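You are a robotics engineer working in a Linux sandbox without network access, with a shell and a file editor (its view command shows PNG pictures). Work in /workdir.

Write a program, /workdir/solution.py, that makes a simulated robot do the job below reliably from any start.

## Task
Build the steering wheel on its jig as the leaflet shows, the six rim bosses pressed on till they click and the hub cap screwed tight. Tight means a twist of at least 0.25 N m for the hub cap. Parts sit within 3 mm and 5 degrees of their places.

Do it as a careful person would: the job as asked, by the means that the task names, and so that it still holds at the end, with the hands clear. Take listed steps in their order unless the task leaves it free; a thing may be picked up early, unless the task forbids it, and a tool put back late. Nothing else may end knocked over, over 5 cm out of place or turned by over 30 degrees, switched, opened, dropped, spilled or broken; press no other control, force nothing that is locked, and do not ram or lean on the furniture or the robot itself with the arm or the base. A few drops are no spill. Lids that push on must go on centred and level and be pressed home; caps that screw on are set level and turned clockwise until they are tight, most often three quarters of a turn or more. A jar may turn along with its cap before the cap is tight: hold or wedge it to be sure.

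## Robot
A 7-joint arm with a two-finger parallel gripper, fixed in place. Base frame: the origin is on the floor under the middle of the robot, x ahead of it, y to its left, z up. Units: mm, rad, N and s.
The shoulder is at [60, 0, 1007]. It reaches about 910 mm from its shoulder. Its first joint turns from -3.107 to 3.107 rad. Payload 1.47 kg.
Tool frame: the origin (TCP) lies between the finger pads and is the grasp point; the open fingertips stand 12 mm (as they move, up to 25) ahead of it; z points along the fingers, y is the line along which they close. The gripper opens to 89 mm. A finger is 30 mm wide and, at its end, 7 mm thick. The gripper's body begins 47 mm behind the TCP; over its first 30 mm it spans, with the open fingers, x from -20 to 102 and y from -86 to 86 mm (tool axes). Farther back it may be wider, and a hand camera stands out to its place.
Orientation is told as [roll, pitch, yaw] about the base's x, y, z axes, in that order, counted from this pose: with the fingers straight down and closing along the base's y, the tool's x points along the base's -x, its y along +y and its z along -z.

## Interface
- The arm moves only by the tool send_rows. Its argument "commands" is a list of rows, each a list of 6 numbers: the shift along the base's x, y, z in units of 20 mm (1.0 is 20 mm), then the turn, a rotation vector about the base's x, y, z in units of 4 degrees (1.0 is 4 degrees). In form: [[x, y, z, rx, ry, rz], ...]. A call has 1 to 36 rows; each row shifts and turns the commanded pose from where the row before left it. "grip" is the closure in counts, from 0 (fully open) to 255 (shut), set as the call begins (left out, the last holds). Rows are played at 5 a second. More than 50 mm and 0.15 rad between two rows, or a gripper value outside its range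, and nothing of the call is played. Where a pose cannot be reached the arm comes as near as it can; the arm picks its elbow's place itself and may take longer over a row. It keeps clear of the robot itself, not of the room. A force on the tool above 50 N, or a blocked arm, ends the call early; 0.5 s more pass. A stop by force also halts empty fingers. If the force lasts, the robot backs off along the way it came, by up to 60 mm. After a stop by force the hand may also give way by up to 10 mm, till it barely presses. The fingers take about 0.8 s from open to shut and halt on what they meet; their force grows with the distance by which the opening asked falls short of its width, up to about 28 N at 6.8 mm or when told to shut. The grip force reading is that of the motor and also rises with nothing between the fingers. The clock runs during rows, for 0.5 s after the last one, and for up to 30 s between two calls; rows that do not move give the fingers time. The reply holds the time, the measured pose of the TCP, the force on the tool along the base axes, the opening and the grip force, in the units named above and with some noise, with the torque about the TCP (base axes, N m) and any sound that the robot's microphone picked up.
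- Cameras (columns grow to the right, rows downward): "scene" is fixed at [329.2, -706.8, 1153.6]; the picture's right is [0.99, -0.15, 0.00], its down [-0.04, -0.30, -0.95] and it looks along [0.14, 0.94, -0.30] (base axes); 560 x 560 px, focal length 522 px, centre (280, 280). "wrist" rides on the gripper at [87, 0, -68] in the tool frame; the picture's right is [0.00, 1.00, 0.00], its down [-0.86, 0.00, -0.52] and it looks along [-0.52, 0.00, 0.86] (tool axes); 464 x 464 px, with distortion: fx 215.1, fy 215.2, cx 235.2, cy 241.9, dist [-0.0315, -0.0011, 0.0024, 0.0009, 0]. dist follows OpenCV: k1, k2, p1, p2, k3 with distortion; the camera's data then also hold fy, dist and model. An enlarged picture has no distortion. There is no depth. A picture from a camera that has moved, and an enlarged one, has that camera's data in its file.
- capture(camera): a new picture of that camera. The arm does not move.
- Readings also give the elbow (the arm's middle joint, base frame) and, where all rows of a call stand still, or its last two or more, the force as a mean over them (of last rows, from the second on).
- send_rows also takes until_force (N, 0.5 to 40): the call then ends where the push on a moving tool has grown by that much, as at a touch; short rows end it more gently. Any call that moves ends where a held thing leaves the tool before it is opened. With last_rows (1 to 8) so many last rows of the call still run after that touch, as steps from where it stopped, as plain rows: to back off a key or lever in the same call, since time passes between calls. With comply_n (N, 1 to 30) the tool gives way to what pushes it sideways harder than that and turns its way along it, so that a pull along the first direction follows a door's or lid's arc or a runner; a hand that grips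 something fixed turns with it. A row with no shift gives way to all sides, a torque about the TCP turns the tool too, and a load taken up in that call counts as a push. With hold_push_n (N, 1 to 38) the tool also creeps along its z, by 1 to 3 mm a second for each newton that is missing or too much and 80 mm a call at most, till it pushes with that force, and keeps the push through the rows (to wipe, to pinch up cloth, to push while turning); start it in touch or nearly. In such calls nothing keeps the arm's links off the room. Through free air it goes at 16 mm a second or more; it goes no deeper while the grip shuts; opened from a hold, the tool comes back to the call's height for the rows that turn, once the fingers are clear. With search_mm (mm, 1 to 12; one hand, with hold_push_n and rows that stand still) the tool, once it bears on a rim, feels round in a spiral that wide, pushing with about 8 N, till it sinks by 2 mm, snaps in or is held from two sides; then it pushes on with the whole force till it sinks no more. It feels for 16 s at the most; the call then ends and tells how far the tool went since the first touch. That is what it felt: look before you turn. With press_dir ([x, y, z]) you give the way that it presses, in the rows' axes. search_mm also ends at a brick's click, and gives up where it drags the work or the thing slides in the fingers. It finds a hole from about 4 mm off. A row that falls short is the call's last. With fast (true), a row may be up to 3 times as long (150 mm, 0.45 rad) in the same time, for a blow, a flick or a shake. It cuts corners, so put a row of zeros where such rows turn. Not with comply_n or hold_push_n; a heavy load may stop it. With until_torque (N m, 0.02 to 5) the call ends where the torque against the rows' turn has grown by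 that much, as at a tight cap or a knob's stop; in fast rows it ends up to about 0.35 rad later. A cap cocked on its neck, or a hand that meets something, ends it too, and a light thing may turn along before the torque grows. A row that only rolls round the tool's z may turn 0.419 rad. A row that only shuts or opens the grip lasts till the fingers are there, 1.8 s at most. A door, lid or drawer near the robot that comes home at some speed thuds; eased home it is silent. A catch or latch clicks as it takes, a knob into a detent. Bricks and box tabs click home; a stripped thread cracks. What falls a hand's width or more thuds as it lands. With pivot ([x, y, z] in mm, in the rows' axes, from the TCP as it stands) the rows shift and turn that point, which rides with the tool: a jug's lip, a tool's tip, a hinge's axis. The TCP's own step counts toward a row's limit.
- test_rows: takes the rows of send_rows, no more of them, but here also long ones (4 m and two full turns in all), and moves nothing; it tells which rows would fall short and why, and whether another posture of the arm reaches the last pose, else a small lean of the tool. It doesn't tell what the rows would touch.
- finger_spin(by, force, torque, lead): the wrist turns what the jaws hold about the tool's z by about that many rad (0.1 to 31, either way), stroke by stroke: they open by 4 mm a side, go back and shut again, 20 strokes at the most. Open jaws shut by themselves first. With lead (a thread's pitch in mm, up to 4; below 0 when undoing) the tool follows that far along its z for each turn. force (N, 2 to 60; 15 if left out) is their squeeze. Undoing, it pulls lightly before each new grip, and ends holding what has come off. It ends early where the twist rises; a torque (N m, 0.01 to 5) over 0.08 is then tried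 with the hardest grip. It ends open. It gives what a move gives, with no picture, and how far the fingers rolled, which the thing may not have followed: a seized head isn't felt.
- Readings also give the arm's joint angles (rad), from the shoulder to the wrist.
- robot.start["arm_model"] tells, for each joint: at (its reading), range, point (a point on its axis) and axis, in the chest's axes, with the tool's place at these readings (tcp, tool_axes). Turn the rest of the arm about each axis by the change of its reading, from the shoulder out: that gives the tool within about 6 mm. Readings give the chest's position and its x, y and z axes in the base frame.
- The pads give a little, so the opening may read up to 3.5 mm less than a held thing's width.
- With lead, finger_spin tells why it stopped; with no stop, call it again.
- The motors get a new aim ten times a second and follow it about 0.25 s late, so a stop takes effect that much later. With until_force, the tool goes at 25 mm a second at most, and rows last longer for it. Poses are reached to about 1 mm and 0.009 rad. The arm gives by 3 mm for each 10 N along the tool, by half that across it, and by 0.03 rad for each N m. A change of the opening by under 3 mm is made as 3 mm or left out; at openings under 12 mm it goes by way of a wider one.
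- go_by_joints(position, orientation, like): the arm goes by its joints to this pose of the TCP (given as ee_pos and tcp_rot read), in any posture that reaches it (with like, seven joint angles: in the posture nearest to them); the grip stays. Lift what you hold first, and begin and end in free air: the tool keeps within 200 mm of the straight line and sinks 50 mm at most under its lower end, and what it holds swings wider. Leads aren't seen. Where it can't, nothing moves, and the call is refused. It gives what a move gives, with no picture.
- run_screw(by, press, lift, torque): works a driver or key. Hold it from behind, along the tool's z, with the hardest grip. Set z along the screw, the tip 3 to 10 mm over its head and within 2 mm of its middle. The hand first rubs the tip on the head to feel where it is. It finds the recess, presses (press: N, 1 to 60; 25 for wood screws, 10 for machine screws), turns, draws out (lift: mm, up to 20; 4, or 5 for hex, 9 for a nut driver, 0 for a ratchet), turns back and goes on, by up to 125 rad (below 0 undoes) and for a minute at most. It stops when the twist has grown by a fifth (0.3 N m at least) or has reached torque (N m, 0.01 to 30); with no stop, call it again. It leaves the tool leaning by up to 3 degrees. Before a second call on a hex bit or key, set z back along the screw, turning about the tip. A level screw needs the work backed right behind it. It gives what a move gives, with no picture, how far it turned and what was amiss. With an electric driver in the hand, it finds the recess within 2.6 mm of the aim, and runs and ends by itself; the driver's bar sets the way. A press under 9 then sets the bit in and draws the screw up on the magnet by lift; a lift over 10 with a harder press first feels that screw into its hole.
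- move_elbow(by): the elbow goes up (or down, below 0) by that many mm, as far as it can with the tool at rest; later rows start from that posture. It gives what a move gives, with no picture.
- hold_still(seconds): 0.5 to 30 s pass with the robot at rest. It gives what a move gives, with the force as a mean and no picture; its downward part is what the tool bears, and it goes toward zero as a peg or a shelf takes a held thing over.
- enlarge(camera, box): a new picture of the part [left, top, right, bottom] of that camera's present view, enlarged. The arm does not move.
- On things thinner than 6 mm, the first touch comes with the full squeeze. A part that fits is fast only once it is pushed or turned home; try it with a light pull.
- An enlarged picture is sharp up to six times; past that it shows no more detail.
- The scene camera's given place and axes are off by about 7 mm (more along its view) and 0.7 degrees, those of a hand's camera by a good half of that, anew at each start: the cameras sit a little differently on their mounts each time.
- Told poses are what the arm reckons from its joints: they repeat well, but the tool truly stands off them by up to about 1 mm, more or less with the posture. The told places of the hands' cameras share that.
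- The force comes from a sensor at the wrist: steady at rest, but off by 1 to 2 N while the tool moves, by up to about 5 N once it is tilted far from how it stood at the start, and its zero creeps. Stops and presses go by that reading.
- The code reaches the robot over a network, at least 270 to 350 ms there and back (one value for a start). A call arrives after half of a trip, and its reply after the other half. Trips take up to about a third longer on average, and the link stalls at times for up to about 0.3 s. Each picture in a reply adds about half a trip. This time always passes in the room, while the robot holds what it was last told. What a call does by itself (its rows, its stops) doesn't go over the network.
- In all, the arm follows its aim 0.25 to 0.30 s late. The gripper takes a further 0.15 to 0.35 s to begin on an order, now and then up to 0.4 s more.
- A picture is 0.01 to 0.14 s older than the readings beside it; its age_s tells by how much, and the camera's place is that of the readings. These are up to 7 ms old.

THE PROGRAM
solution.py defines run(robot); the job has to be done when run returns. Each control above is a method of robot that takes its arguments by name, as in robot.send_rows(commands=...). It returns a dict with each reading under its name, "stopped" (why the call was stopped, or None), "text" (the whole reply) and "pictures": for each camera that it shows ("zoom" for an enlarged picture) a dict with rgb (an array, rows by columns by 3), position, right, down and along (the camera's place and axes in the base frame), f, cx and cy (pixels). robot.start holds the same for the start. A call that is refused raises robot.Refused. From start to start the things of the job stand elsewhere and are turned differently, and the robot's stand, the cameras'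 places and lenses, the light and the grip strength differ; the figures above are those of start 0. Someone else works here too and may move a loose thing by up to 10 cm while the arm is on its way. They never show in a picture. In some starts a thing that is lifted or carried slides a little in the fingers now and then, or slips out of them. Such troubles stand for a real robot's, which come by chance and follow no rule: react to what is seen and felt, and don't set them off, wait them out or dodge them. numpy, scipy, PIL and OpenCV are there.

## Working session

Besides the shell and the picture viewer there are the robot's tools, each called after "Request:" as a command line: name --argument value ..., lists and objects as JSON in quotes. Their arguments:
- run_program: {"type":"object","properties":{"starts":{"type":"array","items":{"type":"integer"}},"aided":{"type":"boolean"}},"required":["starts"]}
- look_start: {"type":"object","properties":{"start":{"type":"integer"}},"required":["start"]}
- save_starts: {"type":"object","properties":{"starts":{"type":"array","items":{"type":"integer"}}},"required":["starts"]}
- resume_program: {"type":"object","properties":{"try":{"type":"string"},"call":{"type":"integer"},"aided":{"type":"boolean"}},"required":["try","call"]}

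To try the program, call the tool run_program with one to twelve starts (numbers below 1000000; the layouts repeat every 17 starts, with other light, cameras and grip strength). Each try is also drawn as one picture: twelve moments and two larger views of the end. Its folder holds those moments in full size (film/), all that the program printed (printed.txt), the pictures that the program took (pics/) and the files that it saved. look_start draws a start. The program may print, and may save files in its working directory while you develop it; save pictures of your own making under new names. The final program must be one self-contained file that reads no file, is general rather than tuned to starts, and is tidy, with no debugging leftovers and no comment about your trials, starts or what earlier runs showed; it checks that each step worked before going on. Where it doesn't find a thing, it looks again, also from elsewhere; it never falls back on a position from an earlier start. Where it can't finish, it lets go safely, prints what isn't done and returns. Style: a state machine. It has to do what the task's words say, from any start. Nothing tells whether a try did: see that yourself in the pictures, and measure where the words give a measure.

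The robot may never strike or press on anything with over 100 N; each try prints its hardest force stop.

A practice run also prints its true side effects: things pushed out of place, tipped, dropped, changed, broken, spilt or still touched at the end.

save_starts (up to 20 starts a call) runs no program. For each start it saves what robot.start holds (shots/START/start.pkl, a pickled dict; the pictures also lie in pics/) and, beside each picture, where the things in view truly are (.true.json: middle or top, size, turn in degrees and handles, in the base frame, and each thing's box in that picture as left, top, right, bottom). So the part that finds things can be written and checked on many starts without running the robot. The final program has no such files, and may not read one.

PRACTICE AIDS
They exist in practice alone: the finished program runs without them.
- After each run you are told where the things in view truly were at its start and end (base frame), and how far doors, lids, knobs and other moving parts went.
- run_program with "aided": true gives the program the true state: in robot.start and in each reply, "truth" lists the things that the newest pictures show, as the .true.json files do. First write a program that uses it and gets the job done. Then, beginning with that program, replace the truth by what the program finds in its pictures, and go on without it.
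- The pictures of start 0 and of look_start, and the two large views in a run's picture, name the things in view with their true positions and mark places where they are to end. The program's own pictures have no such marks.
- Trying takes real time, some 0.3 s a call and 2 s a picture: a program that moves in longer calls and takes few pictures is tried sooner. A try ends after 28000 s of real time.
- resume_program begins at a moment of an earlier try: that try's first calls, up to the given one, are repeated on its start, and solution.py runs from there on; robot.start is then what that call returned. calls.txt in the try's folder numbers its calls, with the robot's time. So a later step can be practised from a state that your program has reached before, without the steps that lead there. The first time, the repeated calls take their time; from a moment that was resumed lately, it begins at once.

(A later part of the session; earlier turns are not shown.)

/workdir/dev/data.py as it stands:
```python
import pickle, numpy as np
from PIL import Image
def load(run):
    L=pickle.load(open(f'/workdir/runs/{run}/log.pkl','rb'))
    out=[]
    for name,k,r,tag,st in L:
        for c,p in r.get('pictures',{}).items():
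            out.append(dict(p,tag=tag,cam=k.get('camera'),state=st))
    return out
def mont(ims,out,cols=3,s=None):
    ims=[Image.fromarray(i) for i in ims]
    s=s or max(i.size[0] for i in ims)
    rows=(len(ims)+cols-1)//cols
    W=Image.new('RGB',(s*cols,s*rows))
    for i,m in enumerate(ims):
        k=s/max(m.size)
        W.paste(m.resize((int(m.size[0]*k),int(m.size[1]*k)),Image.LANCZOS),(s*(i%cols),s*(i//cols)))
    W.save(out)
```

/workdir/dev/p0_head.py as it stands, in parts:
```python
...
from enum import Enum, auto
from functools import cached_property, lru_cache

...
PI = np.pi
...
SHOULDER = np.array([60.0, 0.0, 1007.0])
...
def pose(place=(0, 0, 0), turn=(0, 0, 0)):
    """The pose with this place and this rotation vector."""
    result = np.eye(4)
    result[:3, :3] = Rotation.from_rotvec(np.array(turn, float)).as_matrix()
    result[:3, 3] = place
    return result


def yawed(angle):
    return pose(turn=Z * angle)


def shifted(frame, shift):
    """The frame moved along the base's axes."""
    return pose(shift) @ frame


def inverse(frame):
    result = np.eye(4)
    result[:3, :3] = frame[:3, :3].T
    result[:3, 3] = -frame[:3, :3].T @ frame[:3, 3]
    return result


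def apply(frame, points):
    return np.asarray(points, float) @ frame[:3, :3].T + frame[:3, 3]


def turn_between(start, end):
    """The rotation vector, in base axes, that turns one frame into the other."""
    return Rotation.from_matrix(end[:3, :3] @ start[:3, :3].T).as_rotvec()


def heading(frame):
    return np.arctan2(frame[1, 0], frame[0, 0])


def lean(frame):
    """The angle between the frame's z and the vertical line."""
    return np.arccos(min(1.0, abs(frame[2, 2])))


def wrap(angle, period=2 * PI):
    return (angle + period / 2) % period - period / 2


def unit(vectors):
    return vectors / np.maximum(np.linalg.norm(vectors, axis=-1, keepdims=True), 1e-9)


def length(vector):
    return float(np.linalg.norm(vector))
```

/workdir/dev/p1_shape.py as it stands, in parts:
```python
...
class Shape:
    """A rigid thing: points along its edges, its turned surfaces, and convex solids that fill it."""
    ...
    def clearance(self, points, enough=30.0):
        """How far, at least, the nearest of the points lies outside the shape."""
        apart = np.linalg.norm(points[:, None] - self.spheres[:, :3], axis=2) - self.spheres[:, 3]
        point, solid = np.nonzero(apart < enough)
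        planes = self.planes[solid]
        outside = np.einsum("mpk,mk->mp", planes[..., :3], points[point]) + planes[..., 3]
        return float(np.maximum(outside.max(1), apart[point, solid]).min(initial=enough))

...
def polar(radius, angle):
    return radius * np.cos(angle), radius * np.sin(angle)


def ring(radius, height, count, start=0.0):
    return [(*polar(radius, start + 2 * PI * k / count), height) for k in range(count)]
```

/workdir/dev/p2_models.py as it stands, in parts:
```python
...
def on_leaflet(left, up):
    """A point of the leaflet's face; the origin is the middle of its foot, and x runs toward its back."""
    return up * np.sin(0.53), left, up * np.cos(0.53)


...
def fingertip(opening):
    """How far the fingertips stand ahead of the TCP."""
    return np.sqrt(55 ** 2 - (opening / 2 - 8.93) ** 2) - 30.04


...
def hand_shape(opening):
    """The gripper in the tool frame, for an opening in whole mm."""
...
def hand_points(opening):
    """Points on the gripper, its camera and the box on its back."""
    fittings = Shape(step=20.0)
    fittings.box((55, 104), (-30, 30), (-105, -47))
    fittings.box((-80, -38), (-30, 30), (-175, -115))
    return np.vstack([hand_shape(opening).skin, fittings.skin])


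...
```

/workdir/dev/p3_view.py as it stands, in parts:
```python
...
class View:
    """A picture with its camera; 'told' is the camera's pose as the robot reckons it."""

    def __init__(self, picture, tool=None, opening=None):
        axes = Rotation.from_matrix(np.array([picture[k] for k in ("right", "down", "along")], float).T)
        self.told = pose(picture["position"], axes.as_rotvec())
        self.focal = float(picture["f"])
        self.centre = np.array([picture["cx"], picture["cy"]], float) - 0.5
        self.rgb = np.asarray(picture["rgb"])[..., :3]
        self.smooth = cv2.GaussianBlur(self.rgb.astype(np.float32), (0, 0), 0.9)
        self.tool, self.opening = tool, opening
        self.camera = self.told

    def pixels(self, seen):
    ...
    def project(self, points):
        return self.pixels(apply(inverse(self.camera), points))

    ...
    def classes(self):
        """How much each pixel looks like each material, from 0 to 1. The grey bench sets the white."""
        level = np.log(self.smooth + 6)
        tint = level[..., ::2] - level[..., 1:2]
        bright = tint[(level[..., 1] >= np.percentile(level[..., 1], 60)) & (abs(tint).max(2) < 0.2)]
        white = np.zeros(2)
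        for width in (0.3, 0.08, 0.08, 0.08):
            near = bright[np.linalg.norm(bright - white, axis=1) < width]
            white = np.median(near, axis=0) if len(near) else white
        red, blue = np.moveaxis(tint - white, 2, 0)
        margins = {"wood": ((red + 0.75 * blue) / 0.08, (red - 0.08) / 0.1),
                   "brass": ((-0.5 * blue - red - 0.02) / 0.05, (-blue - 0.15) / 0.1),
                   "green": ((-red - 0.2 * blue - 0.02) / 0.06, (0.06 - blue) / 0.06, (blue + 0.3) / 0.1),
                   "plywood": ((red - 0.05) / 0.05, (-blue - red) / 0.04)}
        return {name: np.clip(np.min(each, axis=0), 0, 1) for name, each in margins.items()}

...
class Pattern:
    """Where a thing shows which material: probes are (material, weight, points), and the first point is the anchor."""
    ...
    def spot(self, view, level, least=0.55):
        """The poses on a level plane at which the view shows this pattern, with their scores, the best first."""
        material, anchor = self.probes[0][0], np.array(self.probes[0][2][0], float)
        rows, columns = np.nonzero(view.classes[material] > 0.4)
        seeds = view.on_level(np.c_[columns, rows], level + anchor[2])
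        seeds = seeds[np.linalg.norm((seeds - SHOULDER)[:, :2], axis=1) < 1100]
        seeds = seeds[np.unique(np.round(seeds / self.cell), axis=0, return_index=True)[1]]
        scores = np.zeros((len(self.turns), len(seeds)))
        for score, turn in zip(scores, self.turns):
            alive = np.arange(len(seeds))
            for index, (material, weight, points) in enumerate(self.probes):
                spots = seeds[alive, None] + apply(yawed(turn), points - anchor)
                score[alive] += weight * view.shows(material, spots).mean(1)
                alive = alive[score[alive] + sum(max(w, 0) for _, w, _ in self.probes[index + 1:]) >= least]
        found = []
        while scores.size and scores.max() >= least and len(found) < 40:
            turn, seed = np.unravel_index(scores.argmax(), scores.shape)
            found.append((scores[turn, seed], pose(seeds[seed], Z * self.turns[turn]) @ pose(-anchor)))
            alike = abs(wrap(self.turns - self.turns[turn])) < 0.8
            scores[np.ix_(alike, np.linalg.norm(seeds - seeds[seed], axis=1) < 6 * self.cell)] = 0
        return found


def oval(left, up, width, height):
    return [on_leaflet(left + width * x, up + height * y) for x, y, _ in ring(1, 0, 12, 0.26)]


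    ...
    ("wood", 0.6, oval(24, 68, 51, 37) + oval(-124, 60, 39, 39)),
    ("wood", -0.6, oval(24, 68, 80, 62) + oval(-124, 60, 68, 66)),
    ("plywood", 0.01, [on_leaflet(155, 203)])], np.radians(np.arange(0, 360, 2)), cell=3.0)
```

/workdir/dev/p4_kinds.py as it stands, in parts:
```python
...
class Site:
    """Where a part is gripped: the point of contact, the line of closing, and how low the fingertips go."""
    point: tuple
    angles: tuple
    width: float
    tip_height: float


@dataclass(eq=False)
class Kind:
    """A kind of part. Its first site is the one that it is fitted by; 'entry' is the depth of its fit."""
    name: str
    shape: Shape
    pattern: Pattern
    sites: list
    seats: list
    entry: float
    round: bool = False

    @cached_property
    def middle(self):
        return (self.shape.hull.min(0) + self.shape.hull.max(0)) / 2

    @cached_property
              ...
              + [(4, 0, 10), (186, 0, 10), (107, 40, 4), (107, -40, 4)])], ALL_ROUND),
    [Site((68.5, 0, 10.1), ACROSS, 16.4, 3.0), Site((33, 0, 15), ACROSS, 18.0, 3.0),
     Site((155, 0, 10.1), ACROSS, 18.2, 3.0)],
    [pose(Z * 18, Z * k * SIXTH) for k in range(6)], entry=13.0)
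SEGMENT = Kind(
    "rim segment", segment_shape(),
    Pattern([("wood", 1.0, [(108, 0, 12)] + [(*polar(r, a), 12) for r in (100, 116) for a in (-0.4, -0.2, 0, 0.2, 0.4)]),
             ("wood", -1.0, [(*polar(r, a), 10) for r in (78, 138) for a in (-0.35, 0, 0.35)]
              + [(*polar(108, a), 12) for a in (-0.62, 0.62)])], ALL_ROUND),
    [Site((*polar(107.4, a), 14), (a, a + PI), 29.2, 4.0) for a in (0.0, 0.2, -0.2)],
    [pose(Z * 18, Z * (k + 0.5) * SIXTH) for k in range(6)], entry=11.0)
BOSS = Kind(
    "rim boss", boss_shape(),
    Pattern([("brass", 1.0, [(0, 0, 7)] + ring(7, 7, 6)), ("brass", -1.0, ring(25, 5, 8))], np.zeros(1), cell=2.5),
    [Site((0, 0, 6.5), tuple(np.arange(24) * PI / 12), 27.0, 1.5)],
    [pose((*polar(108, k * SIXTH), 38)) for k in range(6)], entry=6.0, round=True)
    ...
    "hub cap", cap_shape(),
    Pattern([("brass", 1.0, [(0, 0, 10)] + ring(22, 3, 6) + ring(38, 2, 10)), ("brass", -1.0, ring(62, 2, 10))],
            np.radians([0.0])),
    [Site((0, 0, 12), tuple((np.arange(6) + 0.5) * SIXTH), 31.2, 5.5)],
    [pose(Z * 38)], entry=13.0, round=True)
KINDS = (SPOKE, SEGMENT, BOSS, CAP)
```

View /tmp/a.png

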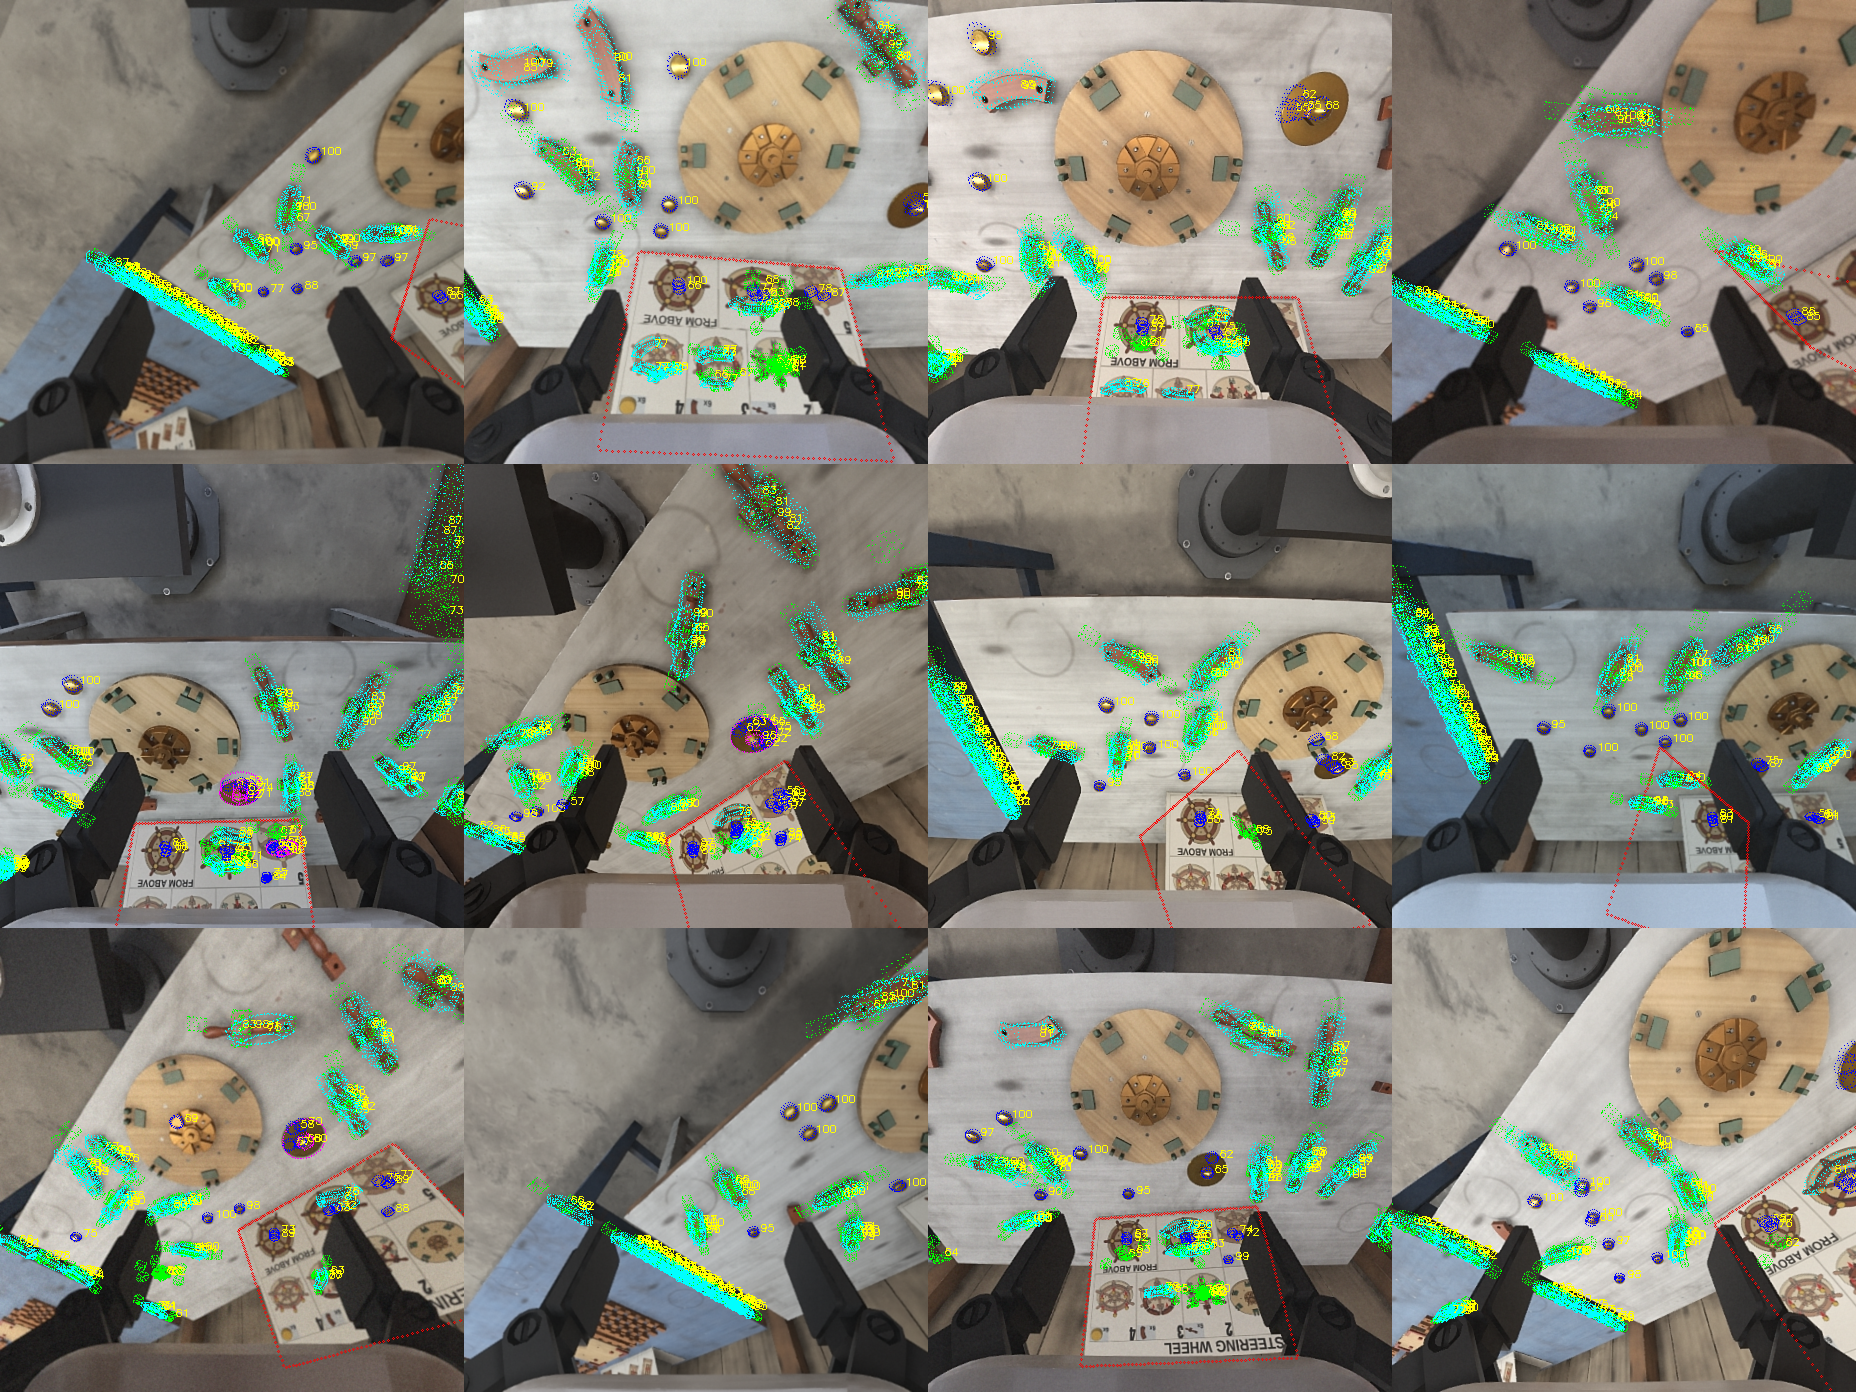

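```bash
cd /workdir/dev; python - <<'E'
s=open('p3_view.py').read()
s=s.replace('"plywood"','"tan"').replace("and len(found) < 40","and len(found) < 80").replace("axis=1) < 1100]","axis=1) < 1000]")
s=s.replace('''    ("wood", -0.6, oval(24, 68, 80, 62) + oval(-124, 60, 68, 66)),
    ("tan", 0.01, [on_leaflet(155, 203)])], np''','''    ("wood", -0.6, oval(24, 68, 80, 62) + oval(-124, 60, 68, 66))], np''')
open('p3_view.py','w').write(s)
s=open('p4_kinds.py').read()
s=s.replace('''Pattern([("brass", 1.0, [(0, 0, 10)] + ring(22, 3, 6) + ring(38, 2, 10)), ("brass", -1.0, ring(62, 2, 10))],
            np.radians([0.0])),''','''Pattern([("brass", 0.2, [(0, 0, 18)] + ring(8, 18, 4)), ("tan", 0.8, ring(24, 3, 6) + ring(38, 2, 10)),
             ("tan", -0.8, ring(60, 2, 12))], np.zeros(1)),''')
s=s.replace("    tip_height: float\n","    tip_height: float\n    floor: float = 1.3\n").replace("31.2, 5.5)]","31.2, 5.5, floor=3.5)]")
s+='''

@dataclass(eq=False)
class Part:
    kind: Kind
    pose: np.ndarray

    @property
    def middle(self):
        return apply(self.pose, self.kind.middle)

    @property
    def hull(self):
        return apply(self.pose, self.kind.shape.hull)
'''
open('p4_kinds.py','w').write(s)
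E
cat > p5_arm.py <<'E'


# ---------------------------------------------------------------- the arm

ZERO_ORIENTATION = np.diag([-1.0, 1.0, -1.0, 1.0])
POINTING_DOWN = np.diag([1.0, -1.0, -1.0, 1.0])
FULLY_OPEN = 89
STILL = [0.0] * 6


class Setback(Exception):
    """A step didn't work out as it should."""


def reachable(tool, slack=0.0):
    """Whether the arm is long enough for this pose, with its last joint off the ends of its range."""
    x, y, z = -apply(inverse(tool), SHOULDER)
    return np.hypot(z - 247, np.hypot(x, y) - 76) < 640 + slack and abs(np.arctan2(y, x)) < 2.8 + slack / 40


def from_station(azimuth, radius, height, twist=0.0, roll=0.0, pitch=0.0):
    """A tool pose in terms of the arm: with no twist the camera is on the outside; pitch points the fingers to its side."""
    place = SHOULDER * (1, 1, 0) + (*polar(radius, azimuth), height)
    return pose(place, Z * (azimuth + twist)) @ pose(turn=(roll, -pitch, 0)) @ POINTING_DOWN


def azimuth_of(point):
    return np.arctan2(point[1] - SHOULDER[1], point[0] - SHOULDER[0])


def radius_of(point):
    return length(point[:2] - SHOULDER[:2])


def station_of(tool):
    frame = tool @ POINTING_DOWN
    swing = unit(np.cross(frame[2, :3], Z)) * np.arccos(min(1.0, frame[2, 2]))
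    azimuth = azimuth_of(tool[:3, 3])
    twist = wrap(heading(frame @ pose(turn=-swing)) - azimuth)
    return np.array([azimuth, radius_of(tool[:3, 3]), tool[2, 3], twist, swing[0], -swing[1]])


def pointing_down(place, twist):
    return from_station(azimuth_of(place), radius_of(place), place[2], twist)


class Arm:
    """The robot's controls, with the commanded pose and the hand camera's calibration kept track of."""

    def __init__(self, robot):
        self.robot = robot
        self.read(robot.start)
        self.aim = self.tool
        self.lens = View(robot.start["pictures"]["wrist"])
        self.mount = inverse(self.tool) @ self.lens.told
        self.correction = np.eye(4)

    def read(self, reply):
        turn = Rotation.from_euler("xyz", reply["tcp_rot"]).as_rotvec()
        self.tool = pose(reply["ee_pos"], turn) @ ZERO_ORIENTATION
        self.opening = float(reply["opening"])
        self.force = np.array(reply["wrist_force"], float)

    def call(self, name, **arguments):
        try:
            reply = getattr(self.robot, name)(**arguments)
        except self.robot.Refused as refusal:
            raise Setback(f"{name} was refused: {refusal}") from refusal
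        if "ee_pos" in reply:
            self.read(reply)
        return reply

    def rows_through(self, targets, pace):
        rows, here = [], self.aim
        for target in targets:
            shift, turn = target[:3, 3] - here[:3, 3], turn_between(here, target)
            count = int(max(length(shift) / pace, length(turn) / 0.14)) + 1
            rows += [[float(value) / count for value in (*shift / 20, *np.degrees(turn) / 4)]] * count
            here = target
        return rows

    def play(self, rows, end, opening=None, **options):
        """Plays rows that lead to the pose 'end' and gives the last reply."""
        if opening is not None:
            options["grip"] = int(np.clip(round((89.3 - opening) / 0.351), 0, 255))
        for first in range(0, len(rows), 36):
            reply = self.call("send_rows", commands=rows[first:first + 36], **options)
            if reply["stopped"]:
                break
        self.aim = self.tool if reply["stopped"] else end
        return reply

    def move(self, *targets, opening=None, pace=46.0):
        """A move through free air."""
        reply = self.play(self.rows_through(targets, pace), targets[-1], opening)
        if reply["stopped"] or length((self.tool - self.aim)[:3, 3]) > 4:
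            self.aim = self.tool
            raise Setback(f"a move fell short: {reply['stopped']}")

    def feel(self, target, force, pace=4.0):
        """A move that ends at a touch; gives the reply."""
        return self.play(self.rows_through([target], pace), target, until_force=force)

    def grip(self, opening):
        self.play([STILL], self.aim, opening)

    def swing_to(self, tool):
        """Goes by the joints into the posture with the elbow up."""
        azimuth, _, _, twist, _, _ = station_of(tool)
        orientation = Rotation.from_matrix((tool @ ZERO_ORIENTATION)[:3, :3]).as_euler("xyz")
        self.call("go_by_joints", position=tool[:3, 3].tolist(), orientation=orientation.tolist(),
                  like=[float(azimuth), 0.0, 0.0, 1.9, 0.0, 1.2, float(-twist)])
        self.aim = self.tool

    def look(self, points=None):
        """A picture from the hand's camera, enlarged to show these points, or else all of its view."""
        size = min(self.lens.rgb.shape[:2])
        box = [0, 0, size, size]
        if points is not None:
            self.lens.camera = self.tool @ self.mount @ self.correction
            pixels = np.clip(self.lens.project(points), 0, size)
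            side = int(np.clip(1.1 * np.ptp(pixels, axis=0).max() + 16, size / 6 + 1, size))
            left, top = np.clip((pixels.min(0) + pixels.max(0) - side) / 2, 0, size - side).astype(int).tolist()
            box = [left, top, left + side, top + side]
        view = View(self.call("enlarge", camera="wrist", box=box)["pictures"]["zoom"])
        view.camera, view.tool = view.told @ self.correction, self.tool
        view.hand = (hand_shape(round(self.opening)), self.tool, 1.5)
        return view
E
cat > p6_plan.py <<'E'


# ---------------------------------------------------------------- planning

HOVER = 70.0            # how far the hand stands back from a grasp to look
TRAVEL_HEIGHT = 60.0    # over the bench; the wheel and all loose parts are lower
TILTS = np.radians([0, 5, 9, 13, 17, 21, 25, 30, 35, 40, 45])


@dataclass
class Grasp:
    part: Part
    tool: np.ndarray
    width: float
    opening: int
    cost: float

    @property
    def hover(self):
        return self.tool @ pose(-Z * HOVER)


@dataclass
class Seat:
    """A free place on the wheel, as a pose in the jig's frame."""
    index: int
    pose: np.ndarray
    cost: float


class Bench:
    """What is known of the bench, and the plans that follow from it."""

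    def __init__(self):
        self.jig = self.leaflet = None
        self.wheel = Shape()
        self.wheel.add(JIG, np.eye(4))
        self.filled = {kind: set() for kind in KINDS}
        self.loose = []
        self.ground = []

    @property
    def level(self):
        return self.jig[2, 3]

    def due(self):
        """The kind of part that the leaflet asks for next."""
        return next((kind for kind in KINDS if len(self.filled[kind]) < len(kind.seats)), None)

    def fill(self, kind, seat):
        self.filled[kind].add(seat.index)
        self.wheel.add(kind.shape, seat.pose)

    def covers(self, but=None):
        """All that may hide a thing in a picture."""
        things = [(self.wheel, self.jig, 0.0)] + [(p.kind.shape, p.pose, 0.0) for p in self.loose if p is not but]
        return things + ([] if self.leaflet is None else [(LEAFLET, self.leaflet, 0.0)])

    def room_above(self, points):
        """The clearance, beyond a safe margin, from the leaflet and from the robot's own column."""
        room = np.linalg.norm((points - SHOULDER)[:, :2], axis=1).min() - 95
        if self.leaflet is not None:
            room = min(room, LEAFLET.clearance(apply(inverse(self.leaflet), points)) - 12)
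        return room

    def room(self, points, but=None):
        """The clearance of these points from everything on the bench."""
        room, low = self.room_above(points) + 4, points[points[:, 2] < self.level + 75]
        things = [(self.wheel, self.jig, self.jig[:3, 3], 175)]
        things += [(p.kind.shape, p.pose, p.middle, p.kind.size) for p in self.loose if p is not but]
        for shape, frame, middle, size in things:
            near = low[np.linalg.norm(low - middle, axis=1) < size + 30]
            room = min(room, shape.clearance(apply(inverse(frame), near), 12.0) if len(near) else 30.0)
        return room

    def hand_room(self, tool, opening, but=None):
        return self.room(apply(tool, hand_points(opening)), but)

    def grasp_at(self, part, site, angle, tilt, spare):
        """The grasp with the fingers tilted away from the robot and as deep as the bench allows, if it can hold."""
        contact = apply(part.pose, site.point)
        z = np.array([*polar(np.sin(tilt), azimuth_of(contact)), -np.cos(tilt)])
        y = unit(np.cross(z, part.pose[:3, :3] @ (*polar(1.0, angle + PI / 2), 0)))
        tool = np.eye(4)
        tool[:3, :3] = np.c_[np.cross(y, z), y, z]
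        rise, floor, tip = tool[2, 0], self.level + site.floor, fingertip(site.width)
        from_corner = (contact[2] - floor) / (abs(rise) + np.cos(tilt)) if abs(rise) > 0.05 else 15.0
        depth = site.point[2] - site.tip_height
        tool[:3, 3] = contact - tool[:3, :3] @ (np.sign(rise) * min(from_corner - 15, 0), 0, tip - depth)
        if not reachable(tool, 3):
            return None
        skin = apply(inverse(tool) @ part.pose, part.kind.shape.skin)
        between = skin[(abs(skin[:, 0]) < 17) & (skin[:, 2] < tip) & (skin[:, 2] > tip - 45), 1]
        width = np.ptp(between)
        if width > site.width + 11:
            return None
        opening = int(width + 2 * spare)
        tool = tool @ pose(Y * (between.min() + between.max()) / 2)
        lowest = min(apply(tool, hand_points(w))[:, 2].min() for w in (opening, round(site.width)))
        back = max(floor - lowest, 0) / np.cos(tilt)
        if depth - back < 3:
            return None
        return Grasp(part, tool @ pose(-Z * back), site.width, opening, 10 * tilt + 0.2 * back + 0.5 * abs(y[2]))

    def grasps(self, part, sites, tilts):
        """The grasps within reach that meet nothing else, from the least tilt on."""
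        for tilt in tilts:
            found = [self.grasp_at(part, site, angle, tilt, spare)
                     for site in sites for angle in site.angles for spare in (8, 4.5)]
            found = [g for g in found if g and reachable(g.tool) and reachable(g.hover, 2)]
            for grasp in found:
                grasp.cost += 0.3 * abs(station_of(grasp.tool)[3]) - 0.1 * (grasp.opening - grasp.width)
            for grasp in sorted(found, key=lambda g: g.cost):
                steps = [(grasp.tool @ pose(-Z * back), grasp.opening) for back in (0, 12, 25, 45)]
                if all(self.hand_room(*step, part) > 3 for step in steps + [(grasp.hover, FULLY_OPEN)]):
                    yield grasp

    def seat_for(self, kind, held, width):
        """The best free seat for a part that lies so in the hand."""
        seats = []
        for index in set(range(len(kind.seats))) - self.filled[kind]:
            for spin in np.arange(24 if kind.round else 1) * PI / 12:
                seat = kind.seats[index] @ yawed(spin)
                tool = self.jig @ seat @ inverse(held)
                if reachable(tool) and lean(tool) < 0.3 and tool[2, 2] < 0:
                    seats.append(Seat(index, seat, abs(station_of(tool)[3])))
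        for seat in sorted(seats, key=lambda s: s.cost):
            tool = self.jig @ seat.pose @ inverse(held)
            if (min(self.hand_room(tool, round(width + spare)) for spare in (0, 14)) > 0
                    and self.hand_room(tool @ pose(-Z * HOVER), FULLY_OPEN) > 3):
                return seat
        return None

    def fitting_grasp(self, part):
        """The best grasp by which the part can go straight to a seat."""
        best = None
        for grasp in islice(self.grasps(part, part.kind.sites[:1], TILTS[:1]), 1 if part.kind.round else 4):
            seat = self.seat_for(part.kind, inverse(grasp.tool) @ part.pose, grasp.width)
            if seat:
                grasp.cost += seat.cost
                best = grasp if best is None or grasp.cost < best.cost else best
        return best

    def fetching_grasp(self, part):
        """A grasp that is only good enough to bring the part to a better place."""
        return min(islice(self.grasps(part, part.kind.sites, TILTS), 8), key=lambda g: g.cost, default=None)

    def parking_place(self, part, held, opening):
        """A free place on the bench, where a held part can be set down and then taken properly."""
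        kind, ground = part.kind, ConvexHull(np.vstack(self.ground)[:, :2]).equations
        azimuth = azimuth_of(self.jig[:3, 3])
        spots = [from_station(azimuth + along / radius, radius, self.level)[:3, 3]
                 for radius in range(330, 680, 30) for along in range(-750, 751, 30)]
        for spot in sorted(spots, key=lambda spot: length(spot - part.middle) + 0.5 * radius_of(spot)):
            for turn in sorted(np.arange(-6, 6) * PI / 6, key=abs):
                parked = Part(kind, pose(spot, Z * (heading(part.pose) + turn)) @ pose(-kind.middle * (1, 1, 0)))
                tool = parked.pose @ inverse(held)
                if ((parked.hull[:, :2] @ ground[:, :2].T + ground[:, 2]).max() < 0 and reachable(tool, -8)
                        and self.room(apply(parked.pose, kind.shape.skin[::4])) >= 12
                        and self.hand_room(tool, opening) > 6 and self.hand_room(tool @ pose(-Z * HOVER), opening) > 6
                        and (kind is not self.due() or self.fitting_grasp(parked))):
                    return parked.pose
        return None

    def route(self, start, end, points):
        """Tool poses from start to end: up, round the robot's column and clear of the leaflet, and down."""
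        first, last = station_of(start), station_of(end)
        last[0] = first[0] + wrap(last[0] - first[0])
        for station, tool in ((first, start), (last, end)):
            station[2] += max(self.level + TRAVEL_HEIGHT - apply(tool, points)[:, 2].min(), 0)
        best = (-np.inf, [])
        for limit in (2000, 620, 540, 460, 380):
            inward = [np.minimum(station, (np.inf, limit, np.inf, np.inf, np.inf, np.inf)) for station in (first, last)]
            stations, poses = [first, *inward, last], [from_station(*first)]
            for a, b in zip(stations[:-1], stations[1:]):
                change = b - a
                distance = length((change[0] * max(a[1], b[1]), change[1], change[2]))
                count = int(np.ceil(max(distance / 45, length((change[0] + change[3], *change[4:])) / 0.135)))
                poses += [from_station(*(a + change * (k + 1) / count)) for k in range(count)]
            room = min(min(self.room_above(apply(tool, points)), 0) - 100 * (not reachable(tool, 6)) for tool in poses)
            best = max(best, (room, poses), key=lambda option: option[0])
            if room >= 0:
                break
        if best[0] < -8:
            raise Setback("there is no free way for the hand")
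        return best[1] + [end]
E
sed -i 's/^from functools import cached_property, lru_cache/from functools import cached_property, lru_cache\nfrom itertools import islice/' p0_head.py
python - <<'E'
s=open('/workdir/dev/p3_view.py').read()
s=s.replace("def __init__(self, picture, tool=None, opening=None):","def __init__(self, picture):").replace("        self.tool, self.opening = tool, opening\n        self.camera = self.told\n","        self.camera, self.tool, self.hand = self.told, None, None\n")
open('/workdir/dev/p3_view.py','w').write(s)
E
cat > /tmp/p.py <<'E'
import sys,time,json,pickle; sys.path.insert(0,'/workdir/dev')
for f in ('p0_head','p1_shape','p2_models','p3_view','p4_kinds','p5_arm','p6_plan'): exec(open(f'/workdir/dev/{f}.py').read())
np.set_printoptions(suppress=True,precision=2)
T=from_station(0.3,500,900,2.0,0.2,0.4); print(station_of(T)); print(from_station(0,500,900,0,0,0.4))
print(json.load(open('/workdir/shots/0/pics/000_scene.true.json'))[:1] if isinstance(json.load(open('/workdir/shots/0/pics/000_scene.true.json')),list) else str(json.load(open('/workdir/shots/0/pics/000_scene.true.json')))[:600])
E
python /tmp/p.py
```

```text
[  0.3 500.  900.    2.    0.2   0.4]
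[[  0.92   0.     0.39 560.  ]
 [  0.    -1.     0.     0.  ]
 [  0.39   0.    -0.92 900.  ]
 [  0.     0.     0.     1.  ]]
{'time_s': 0.0, 'things': [{'name': 'wheel spoke', 'centre': [128.0, 434.0, 753.0], 'size': [152.0, 50.0, 26.0], 'yaw': 108.0, 'tilt': 0, 'foot_top_z': [740.0, 766.0], 'box': [103, 288, 128, 316]}, {'name': 'wheel spoke', 'centre': [29.0, 527.0, 753.0], 'size': [152.0, 50.0, 26.0], 'yaw': -134.0, 'tilt': 0, 'foot_top_z': [740.0, 766.0], 'box': [49, 277, 108, 301]}, {'name': 'wheel spoke', 'centre': [-30.0, 705.0, 753.0], 'size': [152.0, 50.0, 26.0], 'yaw': -33.0, 'tilt': 0, 'foot_top_z': [740.0, 766.0], 'box': [47, 264, 93, 276]}, {'name': 'wheel spoke', 'centre': [232.0, 601.0, 753.0], 'size'
```

```bash
cd /workdir/dev; cat > dry.py <<'E'
import sys,time,json,pickle; sys.path.insert(0,'/workdir/dev')
for f in ('p0_head','p1_shape','p2_models','p3_view','p4_kinds','p5_arm','p6_plan'): exec(open(f'/workdir/dev/{f}.py').read())
np.set_printoptions(suppress=True,precision=2)
def layout(i):
    s=pickle.load(open(f'/workdir/shots/{i}/start.pkl','rb')); B=Bench()
    vs,vw=View(s['pictures']['scene']),View(s['pictures']['wrist'])
    Js=JIG_PATTERN.spot(vs,740)[0][1]; Jw=JIG_PATTERN.spot(vw,740,0.5); B.jig=Jw[0][1] if Jw else shifted(Js,(-12,-12,0))
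    Lw=LEAFLET_PATTERN.spot(vw,740); B.leaflet=Lw[0][1] if Lw else shifted(LEAFLET_PATTERN.spot(vs,740)[0][1],1.5*(B.jig-Js)[:3,3])
    for cam in ('scene','wrist'):
        for t in json.load(open(f'/workdir/shots/{i}/pics/000_{cam}.true.json'))['things']:
            k={'wheel spoke':SPOKE,'rim segment':SEGMENT,'rim boss':BOSS,'hub cap':CAP}.get(t['name'])
            if not k: continue
            yaw=np.radians(t.get('yaw',0))
            if k is SEGMENT: yaw+=SEGOFF
            P=Part(k,pose((*t['centre'][:2],740),Z*yaw)@pose(-X*{SPOKE:96,SEGMENT:103.7}.get(k,0)))
            if all(length(P.middle-q.middle)>10 for q in B.loose): B.loose.append(P)
    B.ground=[p.hull for p in B.loose]+[apply(B.jig,JIG.hull)]
    return B
SEGOFF=0
if __name__=='__main__':
  for i in map(int,sys.argv[1:]):
    B=layout(i); t0=time.time(); log=[]; here=from_station(azimuth_of(B.jig[:3,3]),450,1000)
    while B.due():
        k=B.due(); parts=[p for p in B.loose if p.kind is k]
        if not parts:
            B.filled[k]=set(range(6)); continue
        G=[g for g in map(B.fitting_grasp,parts) if g]
        if G:
            g=min(G,key=lambda g:g.cost); held=inverse(g.tool)@g.part.pose; B.loose.remove(g.part); seat=B.seat_for(k,held,g.width)
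            end=B.jig@seat.pose@inverse(held)
            n=len(B.route(here,g.hover,hand_points(89)))+len(B.route(g.tool,end,np.vstack([hand_points(30),apply(held,k.shape.hull)])))
            B.fill(k,seat); here=end; log.append(f'{k.name[4] if k is not SPOKE else "S"}{n}')
        else:
            G=[g for g in map(B.fetching_grasp,parts) if g]
            if not G: log.append(f'NO GRASP {k.name} '+str([round(radius_of(p.middle)) for p in parts])); B.loose=[p for p in B.loose if p.kind is not k]; continue
            g=min(G,key=lambda g:g.cost); held=inverse(g.tool)@g.part.pose; B.loose.remove(g.part)
            P=B.parking_place(g.part,held,g.opening); st=station_of(g.tool)
            c=apply(inverse(held),(0,0,20))
            log.append(f'[{k.name} r{radius_of(g.part.middle):.0f} tilt{np.degrees(lean(g.tool)):.0f} roll{np.degrees(np.arcsin(g.tool[2,1])):.0f} tw{st[3]:.1f} at{c.round()} op{g.opening}'+(' NO PARK]' if P is None else f' ->r{radius_of(Part(k,P).middle):.0f}]'))
            if P is not None:
                B.route(here,g.hover,hand_points(89)); B.route(g.tool,P@inverse(held),np.vstack([hand_points(30),apply(held,k.shape.hull)])); B.loose.append(Part(k,P))
    print(i,'%.1fs'%(time.time()-t0),' '.join(log))
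E
python - <<'E'
import json
for t in json.load(open('/workdir/shots/0/pics/000_scene.true.json'))['things']:
    if t['name']=='rim segment': print(t)
E
python dry.py $(seq 0 16)
```

```text
{'name': 'rim segment', 'centre': [582.0, -10.0, 750.0], 'size': [37.0, 108.0, 20.0], 'yaw': -41.0, 'tilt': 0, 'foot_top_z': [740.0, 760.0], 'box': [352, 364, 391, 400]}
{'name': 'rim segment', 'centre': [549.0, 286.0, 750.0], 'size': [37.0, 108.0, 20.0], 'yaw': 6.0, 'tilt': 0, 'foot_top_z': [740.0, 760.0], 'box': [300, 301, 325, 324]}
{'name': 'rim segment', 'centre': [497.0, 58.0, 750.0], 'size': [37.0, 108.0, 20.0], 'yaw': 87.0, 'tilt': 0, 'foot_top_z': [740.0, 760.0], 'box': [278, 356, 343, 375]}
{'name': 'rim segment', 'centre': [574.0, 169.0, 750.0], 'size': [37.0, 108.0, 20.0], 'yaw': 140.0, 'tilt': 0, 'foot_top_z': [740.0, 760.0], 'box': [324, 322, 357, 347]}
{'name': 'rim segment', 'centre': [773.0, 235.0, 750.0], 'size': [37.0, 108.0, 20.0], 'yaw': -114.0, 'tilt': 0, 'foot_top_z': [740.0, 760.0], 'box': [398, 308, 453, 325]}
{'name': 'rim segment', 'centre': [719.0, -83.0, 750.0], 'size': [37.0, 108.0, 20.0], 'yaw': 135.0, 'tilt': 0, 'foot_top_z': [740.0, 760.0], 'box': [461, 378, 500, 417]}
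0 1.0s S18 S20 S24 S60 [spoke r711 tilt0 roll0 tw0.9 at[155.  -0.   8.] op34 ->r660] S38 [spoke r789 tilt17 roll17 tw1.6 at[155.   0.  12.] op26 ->r660] S26 s33 s27 s19 s18 s34 [rim segment r751 tilt5 roll-4 tw-1.0 at[105. -18.   9.] op46 ->r660] s38 b33 b21 b26 b17
1 0.9s S18 S24 S18 S36 [spoke r744 tilt0 roll0 tw0.6 at[155.  -0.   8.] op34 ->r660] S36 [spoke r729 tilt5 roll5 tw1.4 at[155.   0.   8.] op34 ->r660] S48 s44 s17 s36 s21 s24 [rim segment r660 tilt0 roll0 tw-0.2 at[105. -21.   9.] op45 ->r660] s54 b30 b19 b15 b31
2 0.9s S35 S20 S38 S24 S29 [spoke r707 tilt0 roll0 tw-0.7 at[155.  -0.   8.] op34 ->r660] S30 s45 s22 s26 s15 s18 [rim segment r759 tilt9 roll-9 tw-1.5 at[105. -21.   9.] op46 ->r660] s39 b34 b19 b16 b21
3 1.2s S17 S25 S25 S33 S23 [spoke r775 tilt13 roll13 tw1.5 at[33.  0. 11.] op37 ->r660] S58 s22 s26 s17 s23 s27 [rim segment r713 tilt0 roll0 tw0.9 at[105. -21.   9.] op45 ->r660] s34 b25 b28 b31 NO GRASP rim boss [819]
4 0.9s S18 S40 S18 S58 [spoke r739 tilt0 roll0 tw-0.8 at[155.  -0.   8.] op34 ->r660] S25 [spoke r795 tilt5 roll-0 tw-0.1 at[36.  0.  8.] op34 ->r660] S24 s35 s15 s17 s34 s26 s46 b17 b25 b19 b32
5 1.0s S28 S18 S38 S24 S29 S28 s34 s22 s28 s26 [rim segment r738 tilt5 roll-5 tw-1.2 at[107.   0.   9.] op46 ->r660] s50 [rim segment r775 tilt13 roll5 tw0.4 at[106. -16.  11.] op47 ->r660] s28 b32 b22 b10 [rim boss r783 tilt21 roll-1 tw-0.0 at[-9. -5. 11.] op43 ->r660] b23
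6 1.1s S27 S34 S15 S24 S34 S28 s14 s17 s27 s30 s25 [rim segment r716 tilt0 roll0 tw-1.1 at[105.  21.   9.] op45 ->r660] s32 b28 b21 b16 NO GRASP rim boss [821]
7 0.9s S26 S16 S25 S22 S45 S24 s13 s36 s20 s22 [rim segment r720 tilt0 roll0 tw-1.1 at[105. -21.   9.] op45 ->r660] s46 [rim segment r793 tilt17 roll-17 tw-1.5 at[106. -22.  13.] op49 ->r660] s37 b14 b18 [rim boss r729 tilt5 roll1 tw0.1 at[ 9. -5.  8.] op43 ->r660] b27 [rim boss r760 tilt13 roll0 tw0.0 at[-9.  5.  9.] op43 ->r660] b28
8 1.0s S30 S16 S25 S60 [spoke r761 tilt0 roll0 tw-0.3 at[155.  -0.   8.] op34 ->r660] S29 [spoke r693 tilt0 roll0 tw-0.6 at[155.  -0.   8.] op34 ->r660] S28 s22 s15 s22 s34 [rim segment r724 tilt0 roll0 tw0.8 at[105. -21.   9.] op45 ->r660] s18 [rim segment r784 tilt17 roll12 tw0.8 at[106. -17.  13.] op47 ->r660] s34 b32 b33 b18 b22
9 1.4s S18 S36 S18 S56 [spoke r747 tilt0 roll0 tw-0.1 at[155.  -0.   8.] op34 ->r660] S28 [spoke r440 tilt0 roll0 tw-0.4 at[155.   0.   8.] op27 ->r420] S29 s33 s38 s21 s31 [rim segment r273 tilt0 roll0 tw-1.5 at[105.  21.   9.] op45 ->r330] s21 [rim segment r746 tilt5 roll0 tw0.1 at[106.  18.   9.] op46 ->r660] s28 b22 b18 b30 [rim boss r785 tilt21 roll2 tw0.1 at[ 7. -7. 12.] op43 ->r660] b29
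10 0.8s S18 S48 S54 [spoke r754 tilt0 roll0 tw0.4 at[33. -0.  8.] op34 ->r660] S28 [spoke r721 tilt0 roll0 tw-0.8 at[155.  -0.   8.] op34 ->r660] S24 NO GRASP spoke [812] s23 s25 s32 s21 s36 [rim segment r731 tilt5 roll-4 tw-1.0 at[107.   0.   9.] op46 ->r660] s46 b26 b23 b32 b30
11 1.5s S22 S21 S24 S18 S40 [spoke r783 tilt9 roll-8 tw-1.1 at[148.  -0.  10.] op34 ->r660] S27 s23 s17 s62 [rim segment r744 tilt5 roll-3 tw-0.5 at[105. -18.   9.] op46 ->r660] s32 [rim segment r722 tilt5 roll-4 tw-1.0 at[105.  21.   9.] op46 ->r660] s31 NO GRASP rim segment [482] b31 b22 [rim boss r801 tilt25 roll2 tw0.1 at[ 8. -5. 13.] op43 ->r660] b23 NO GRASP rim boss [855]
12 1.1s S25 S34 S16 [spoke r705 tilt0 roll0 tw-0.8 at[155.  -0.   8.] op34 ->r660] S60 [spoke r781 tilt9 roll6 tw0.7 at[148.   0.  10.] op34 ->r660] S33 [spoke r838 tilt17 roll3 tw0.2 at[147.  -0.  11.] op34 ->r660] S36 s40 s26 s30 s23 s22 s50 b31 b31 b23 b33
13 0.9s S15 S24 S50 S52 S24 [spoke r721 tilt0 roll0 tw1.4 at[155.  -0.   8.] op34 ->r660] S33 s16 s26 s41 s27 s27 s35 b38 b28 b22 [rim boss r759 tilt13 roll0 tw0.0 at[-5. -9.  9.] op43 ->r660] b22
14 1.3s S21 S26 S23 [spoke r694 tilt0 roll0 tw-0.9 at[155.  -0.   8.] op34 ->r660] S60 [spoke r736 tilt0 roll0 tw-1.0 at[155.  -0.   8.] op34 ->r660] S33 [spoke r814 tilt13 roll-5 tw-0.4 at[147.   0.  11.] op34 ->r660] S36 s29 s22 s19 s38 [rim segment r713 tilt0 roll0 tw-0.7 at[105.  21.   9.] op45 ->r660] s40 NO GRASP rim segment [362] b16 b22 b28 b18
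15 0.9s S20 S14 S31 S36 S31 S34 s33 s19 s33 s36 s23 [rim segment r770 tilt13 roll9 tw0.8 at[106. -17.  12.] op47 ->r660] s21 b33 b14 b22 b17
16 1.0s S31 S22 S42 S28 S24 S29 s38 s21 s14 s37 s32 s38 b39 b17 b28 b24
```

```bash
cd /workdir/dev; python - <<'E'
s=open('p6_plan.py').read()
s=s.replace('''        return min(islice(self.grasps(part, part.kind.sites, TILTS), 8), key=lambda g: g.cost, default=None)
''','''        found = [next(self.grasps(part, [site], TILTS), None) for site in part.kind.sites]
        return min(filter(None, found), key=lambda g: g.cost, default=None)
''')
s=s.replace("10 * tilt + 0.2 * back + 0.5 * abs(y[2]))","site.cost + 10 * tilt + 0.2 * back + 5 * abs(y[2]))")
s=s.replace("part.kind.sites[:1], TILTS[:1]), 1 if","part.kind.sites[:1], TILTS[:3]), 1 if")
open('p6_plan.py','w').write(s)
s=open('p4_kinds.py').read()
s=s.replace("    floor: float = 1.3\n","    floor: float = 1.3\n    cost: float = 0.0\n").replace("ACROSS, 18.0, 3.0)","ACROSS, 18.0, 3.0, cost=0.3)").replace("ACROSS, 18.2, 3.0)","ACROSS, 18.2, 3.0, cost=3.0)")
s=s.replace("29.2, 4.0) for a in (0.0, 0.2, -0.2)]","29.2, 4.0, cost=3 * abs(a)) for a in (0.0, 0.2, -0.2)]").replace("Site((0, 0, 6.5)","Site((0, 0, 7)")
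open('p4_kinds.py','w').write(s)
s=open('dry.py').read()
s=s.replace("            if k is SEGMENT: yaw+=SEGOFF\n","            if k is BOSS: yaw=azimuth_of(t['centre'])\n")
open('dry.py','w').write(s)
E
cat > /tmp/q.py <<'E'
exec(open('/workdir/dev/dry.py').read().split("if __name__")[0])
from data import mont
out=[]
for i in (9,10,11,14):
    B=layout(i); im=np.full((1000,1000,3),255,np.uint8)
    f=lambda P:np.c_[(P[:,0]+100),(800-P[:,1])*1.0].astype(int)
    for sh,T in [(JIG,B.jig),(LEAFLET,B.leaflet)]+[(p.kind.shape,p.pose) for p in B.loose]:
        for q in f(apply(T,sh.skin)): cv2.circle(im,tuple(map(int,q)),1,(0,0,0))
    for p in B.loose:
        q=f(p.middle[None])[0]; cv2.putText(im,'%d'%radius_of(p.middle),(int(q[0])+15,int(q[1])-15),0,0.6,(255,0,0),2)
    cv2.circle(im,(160,800),95,(0,0,255)); out.append(im)
mont(out,'/tmp/a.png',2,800)
E
python /tmp/q.py; python dry.py 3 6 9 10 11 12 14
```

```text
3 1.4s S17 S25 S25 S33 S23 [spoke r775 tilt13 roll13 tw1.5 at[33.  0. 11.] op37 ->r660] S58 s22 s26 s17 s23 s27 s35 b25 b28 b31 [rim boss r819 tilt30 roll-0 tw-0.0 at[ 9.  0. 13.] op43 ->r660] b20
6 1.0s S27 S34 S15 S24 S34 S28 s14 s17 s27 s30 s25 s34 b23 b25 b18 [rim boss r821 tilt30 roll-0 tw0.0 at[ 9. -0. 13.] op43 ->r660] b28
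9 1.8s S18 S36 S18 S56 [spoke r747 tilt17 roll-1 tw-0.1 at[60. -0. 11.] op34 ->r660] S28 [spoke r440 tilt0 roll0 tw-0.4 at[155.   0.   8.] op27 ->r420] S29 s33 s38 s21 s31 s32 [rim segment r273 tilt0 roll0 tw-1.5 at[105.  21.   9.] op45 ->r330] s57 b27 b33 b17 [rim boss r785 tilt21 roll-0 tw0.0 at[10. -0. 11.] op43 ->r660] b29
10 1.0s S18 S48 S54 S25 [spoke r754 tilt0 roll0 tw0.4 at[33. -0.  8.] op34 ->r660] S28 NO GRASP spoke [812] s23 s25 s32 s21 s36 s46 b27 b23 b32 b30
11 1.1s S22 S21 S24 S18 S40 [spoke r783 tilt9 roll-8 tw-1.1 at[148.  -0.  10.] op34 ->r660] S27 s23 s17 s62 s39 s32 NO GRASP rim segment [482] b36 b22 [rim boss r801 tilt25 roll-0 tw-0.0 at[10. -0. 12.] op43 ->r660] b23 [rim boss r855 tilt45 roll-0 tw-0.0 at[ 7.  0. 15.] op42 ->r660] b29
12 0.9s S25 S34 S16 S25 [spoke r781 tilt9 roll6 tw0.7 at[148.   0.  10.] op34 ->r660] S40 [spoke r838 tilt17 roll3 tw0.2 at[147.  -0.  11.] op34 ->r660] S36 s40 s26 s30 s23 s22 s50 b32 b24 b23 b38
14 1.3s S21 S26 S23 S60 S36 [spoke r814 tilt13 roll-5 tw-0.4 at[147.   0.  11.] op34 ->r660] S36 s29 s22 s19 s38 s45 NO GRASP rim segment [362] b27 b13 b28 b17
```

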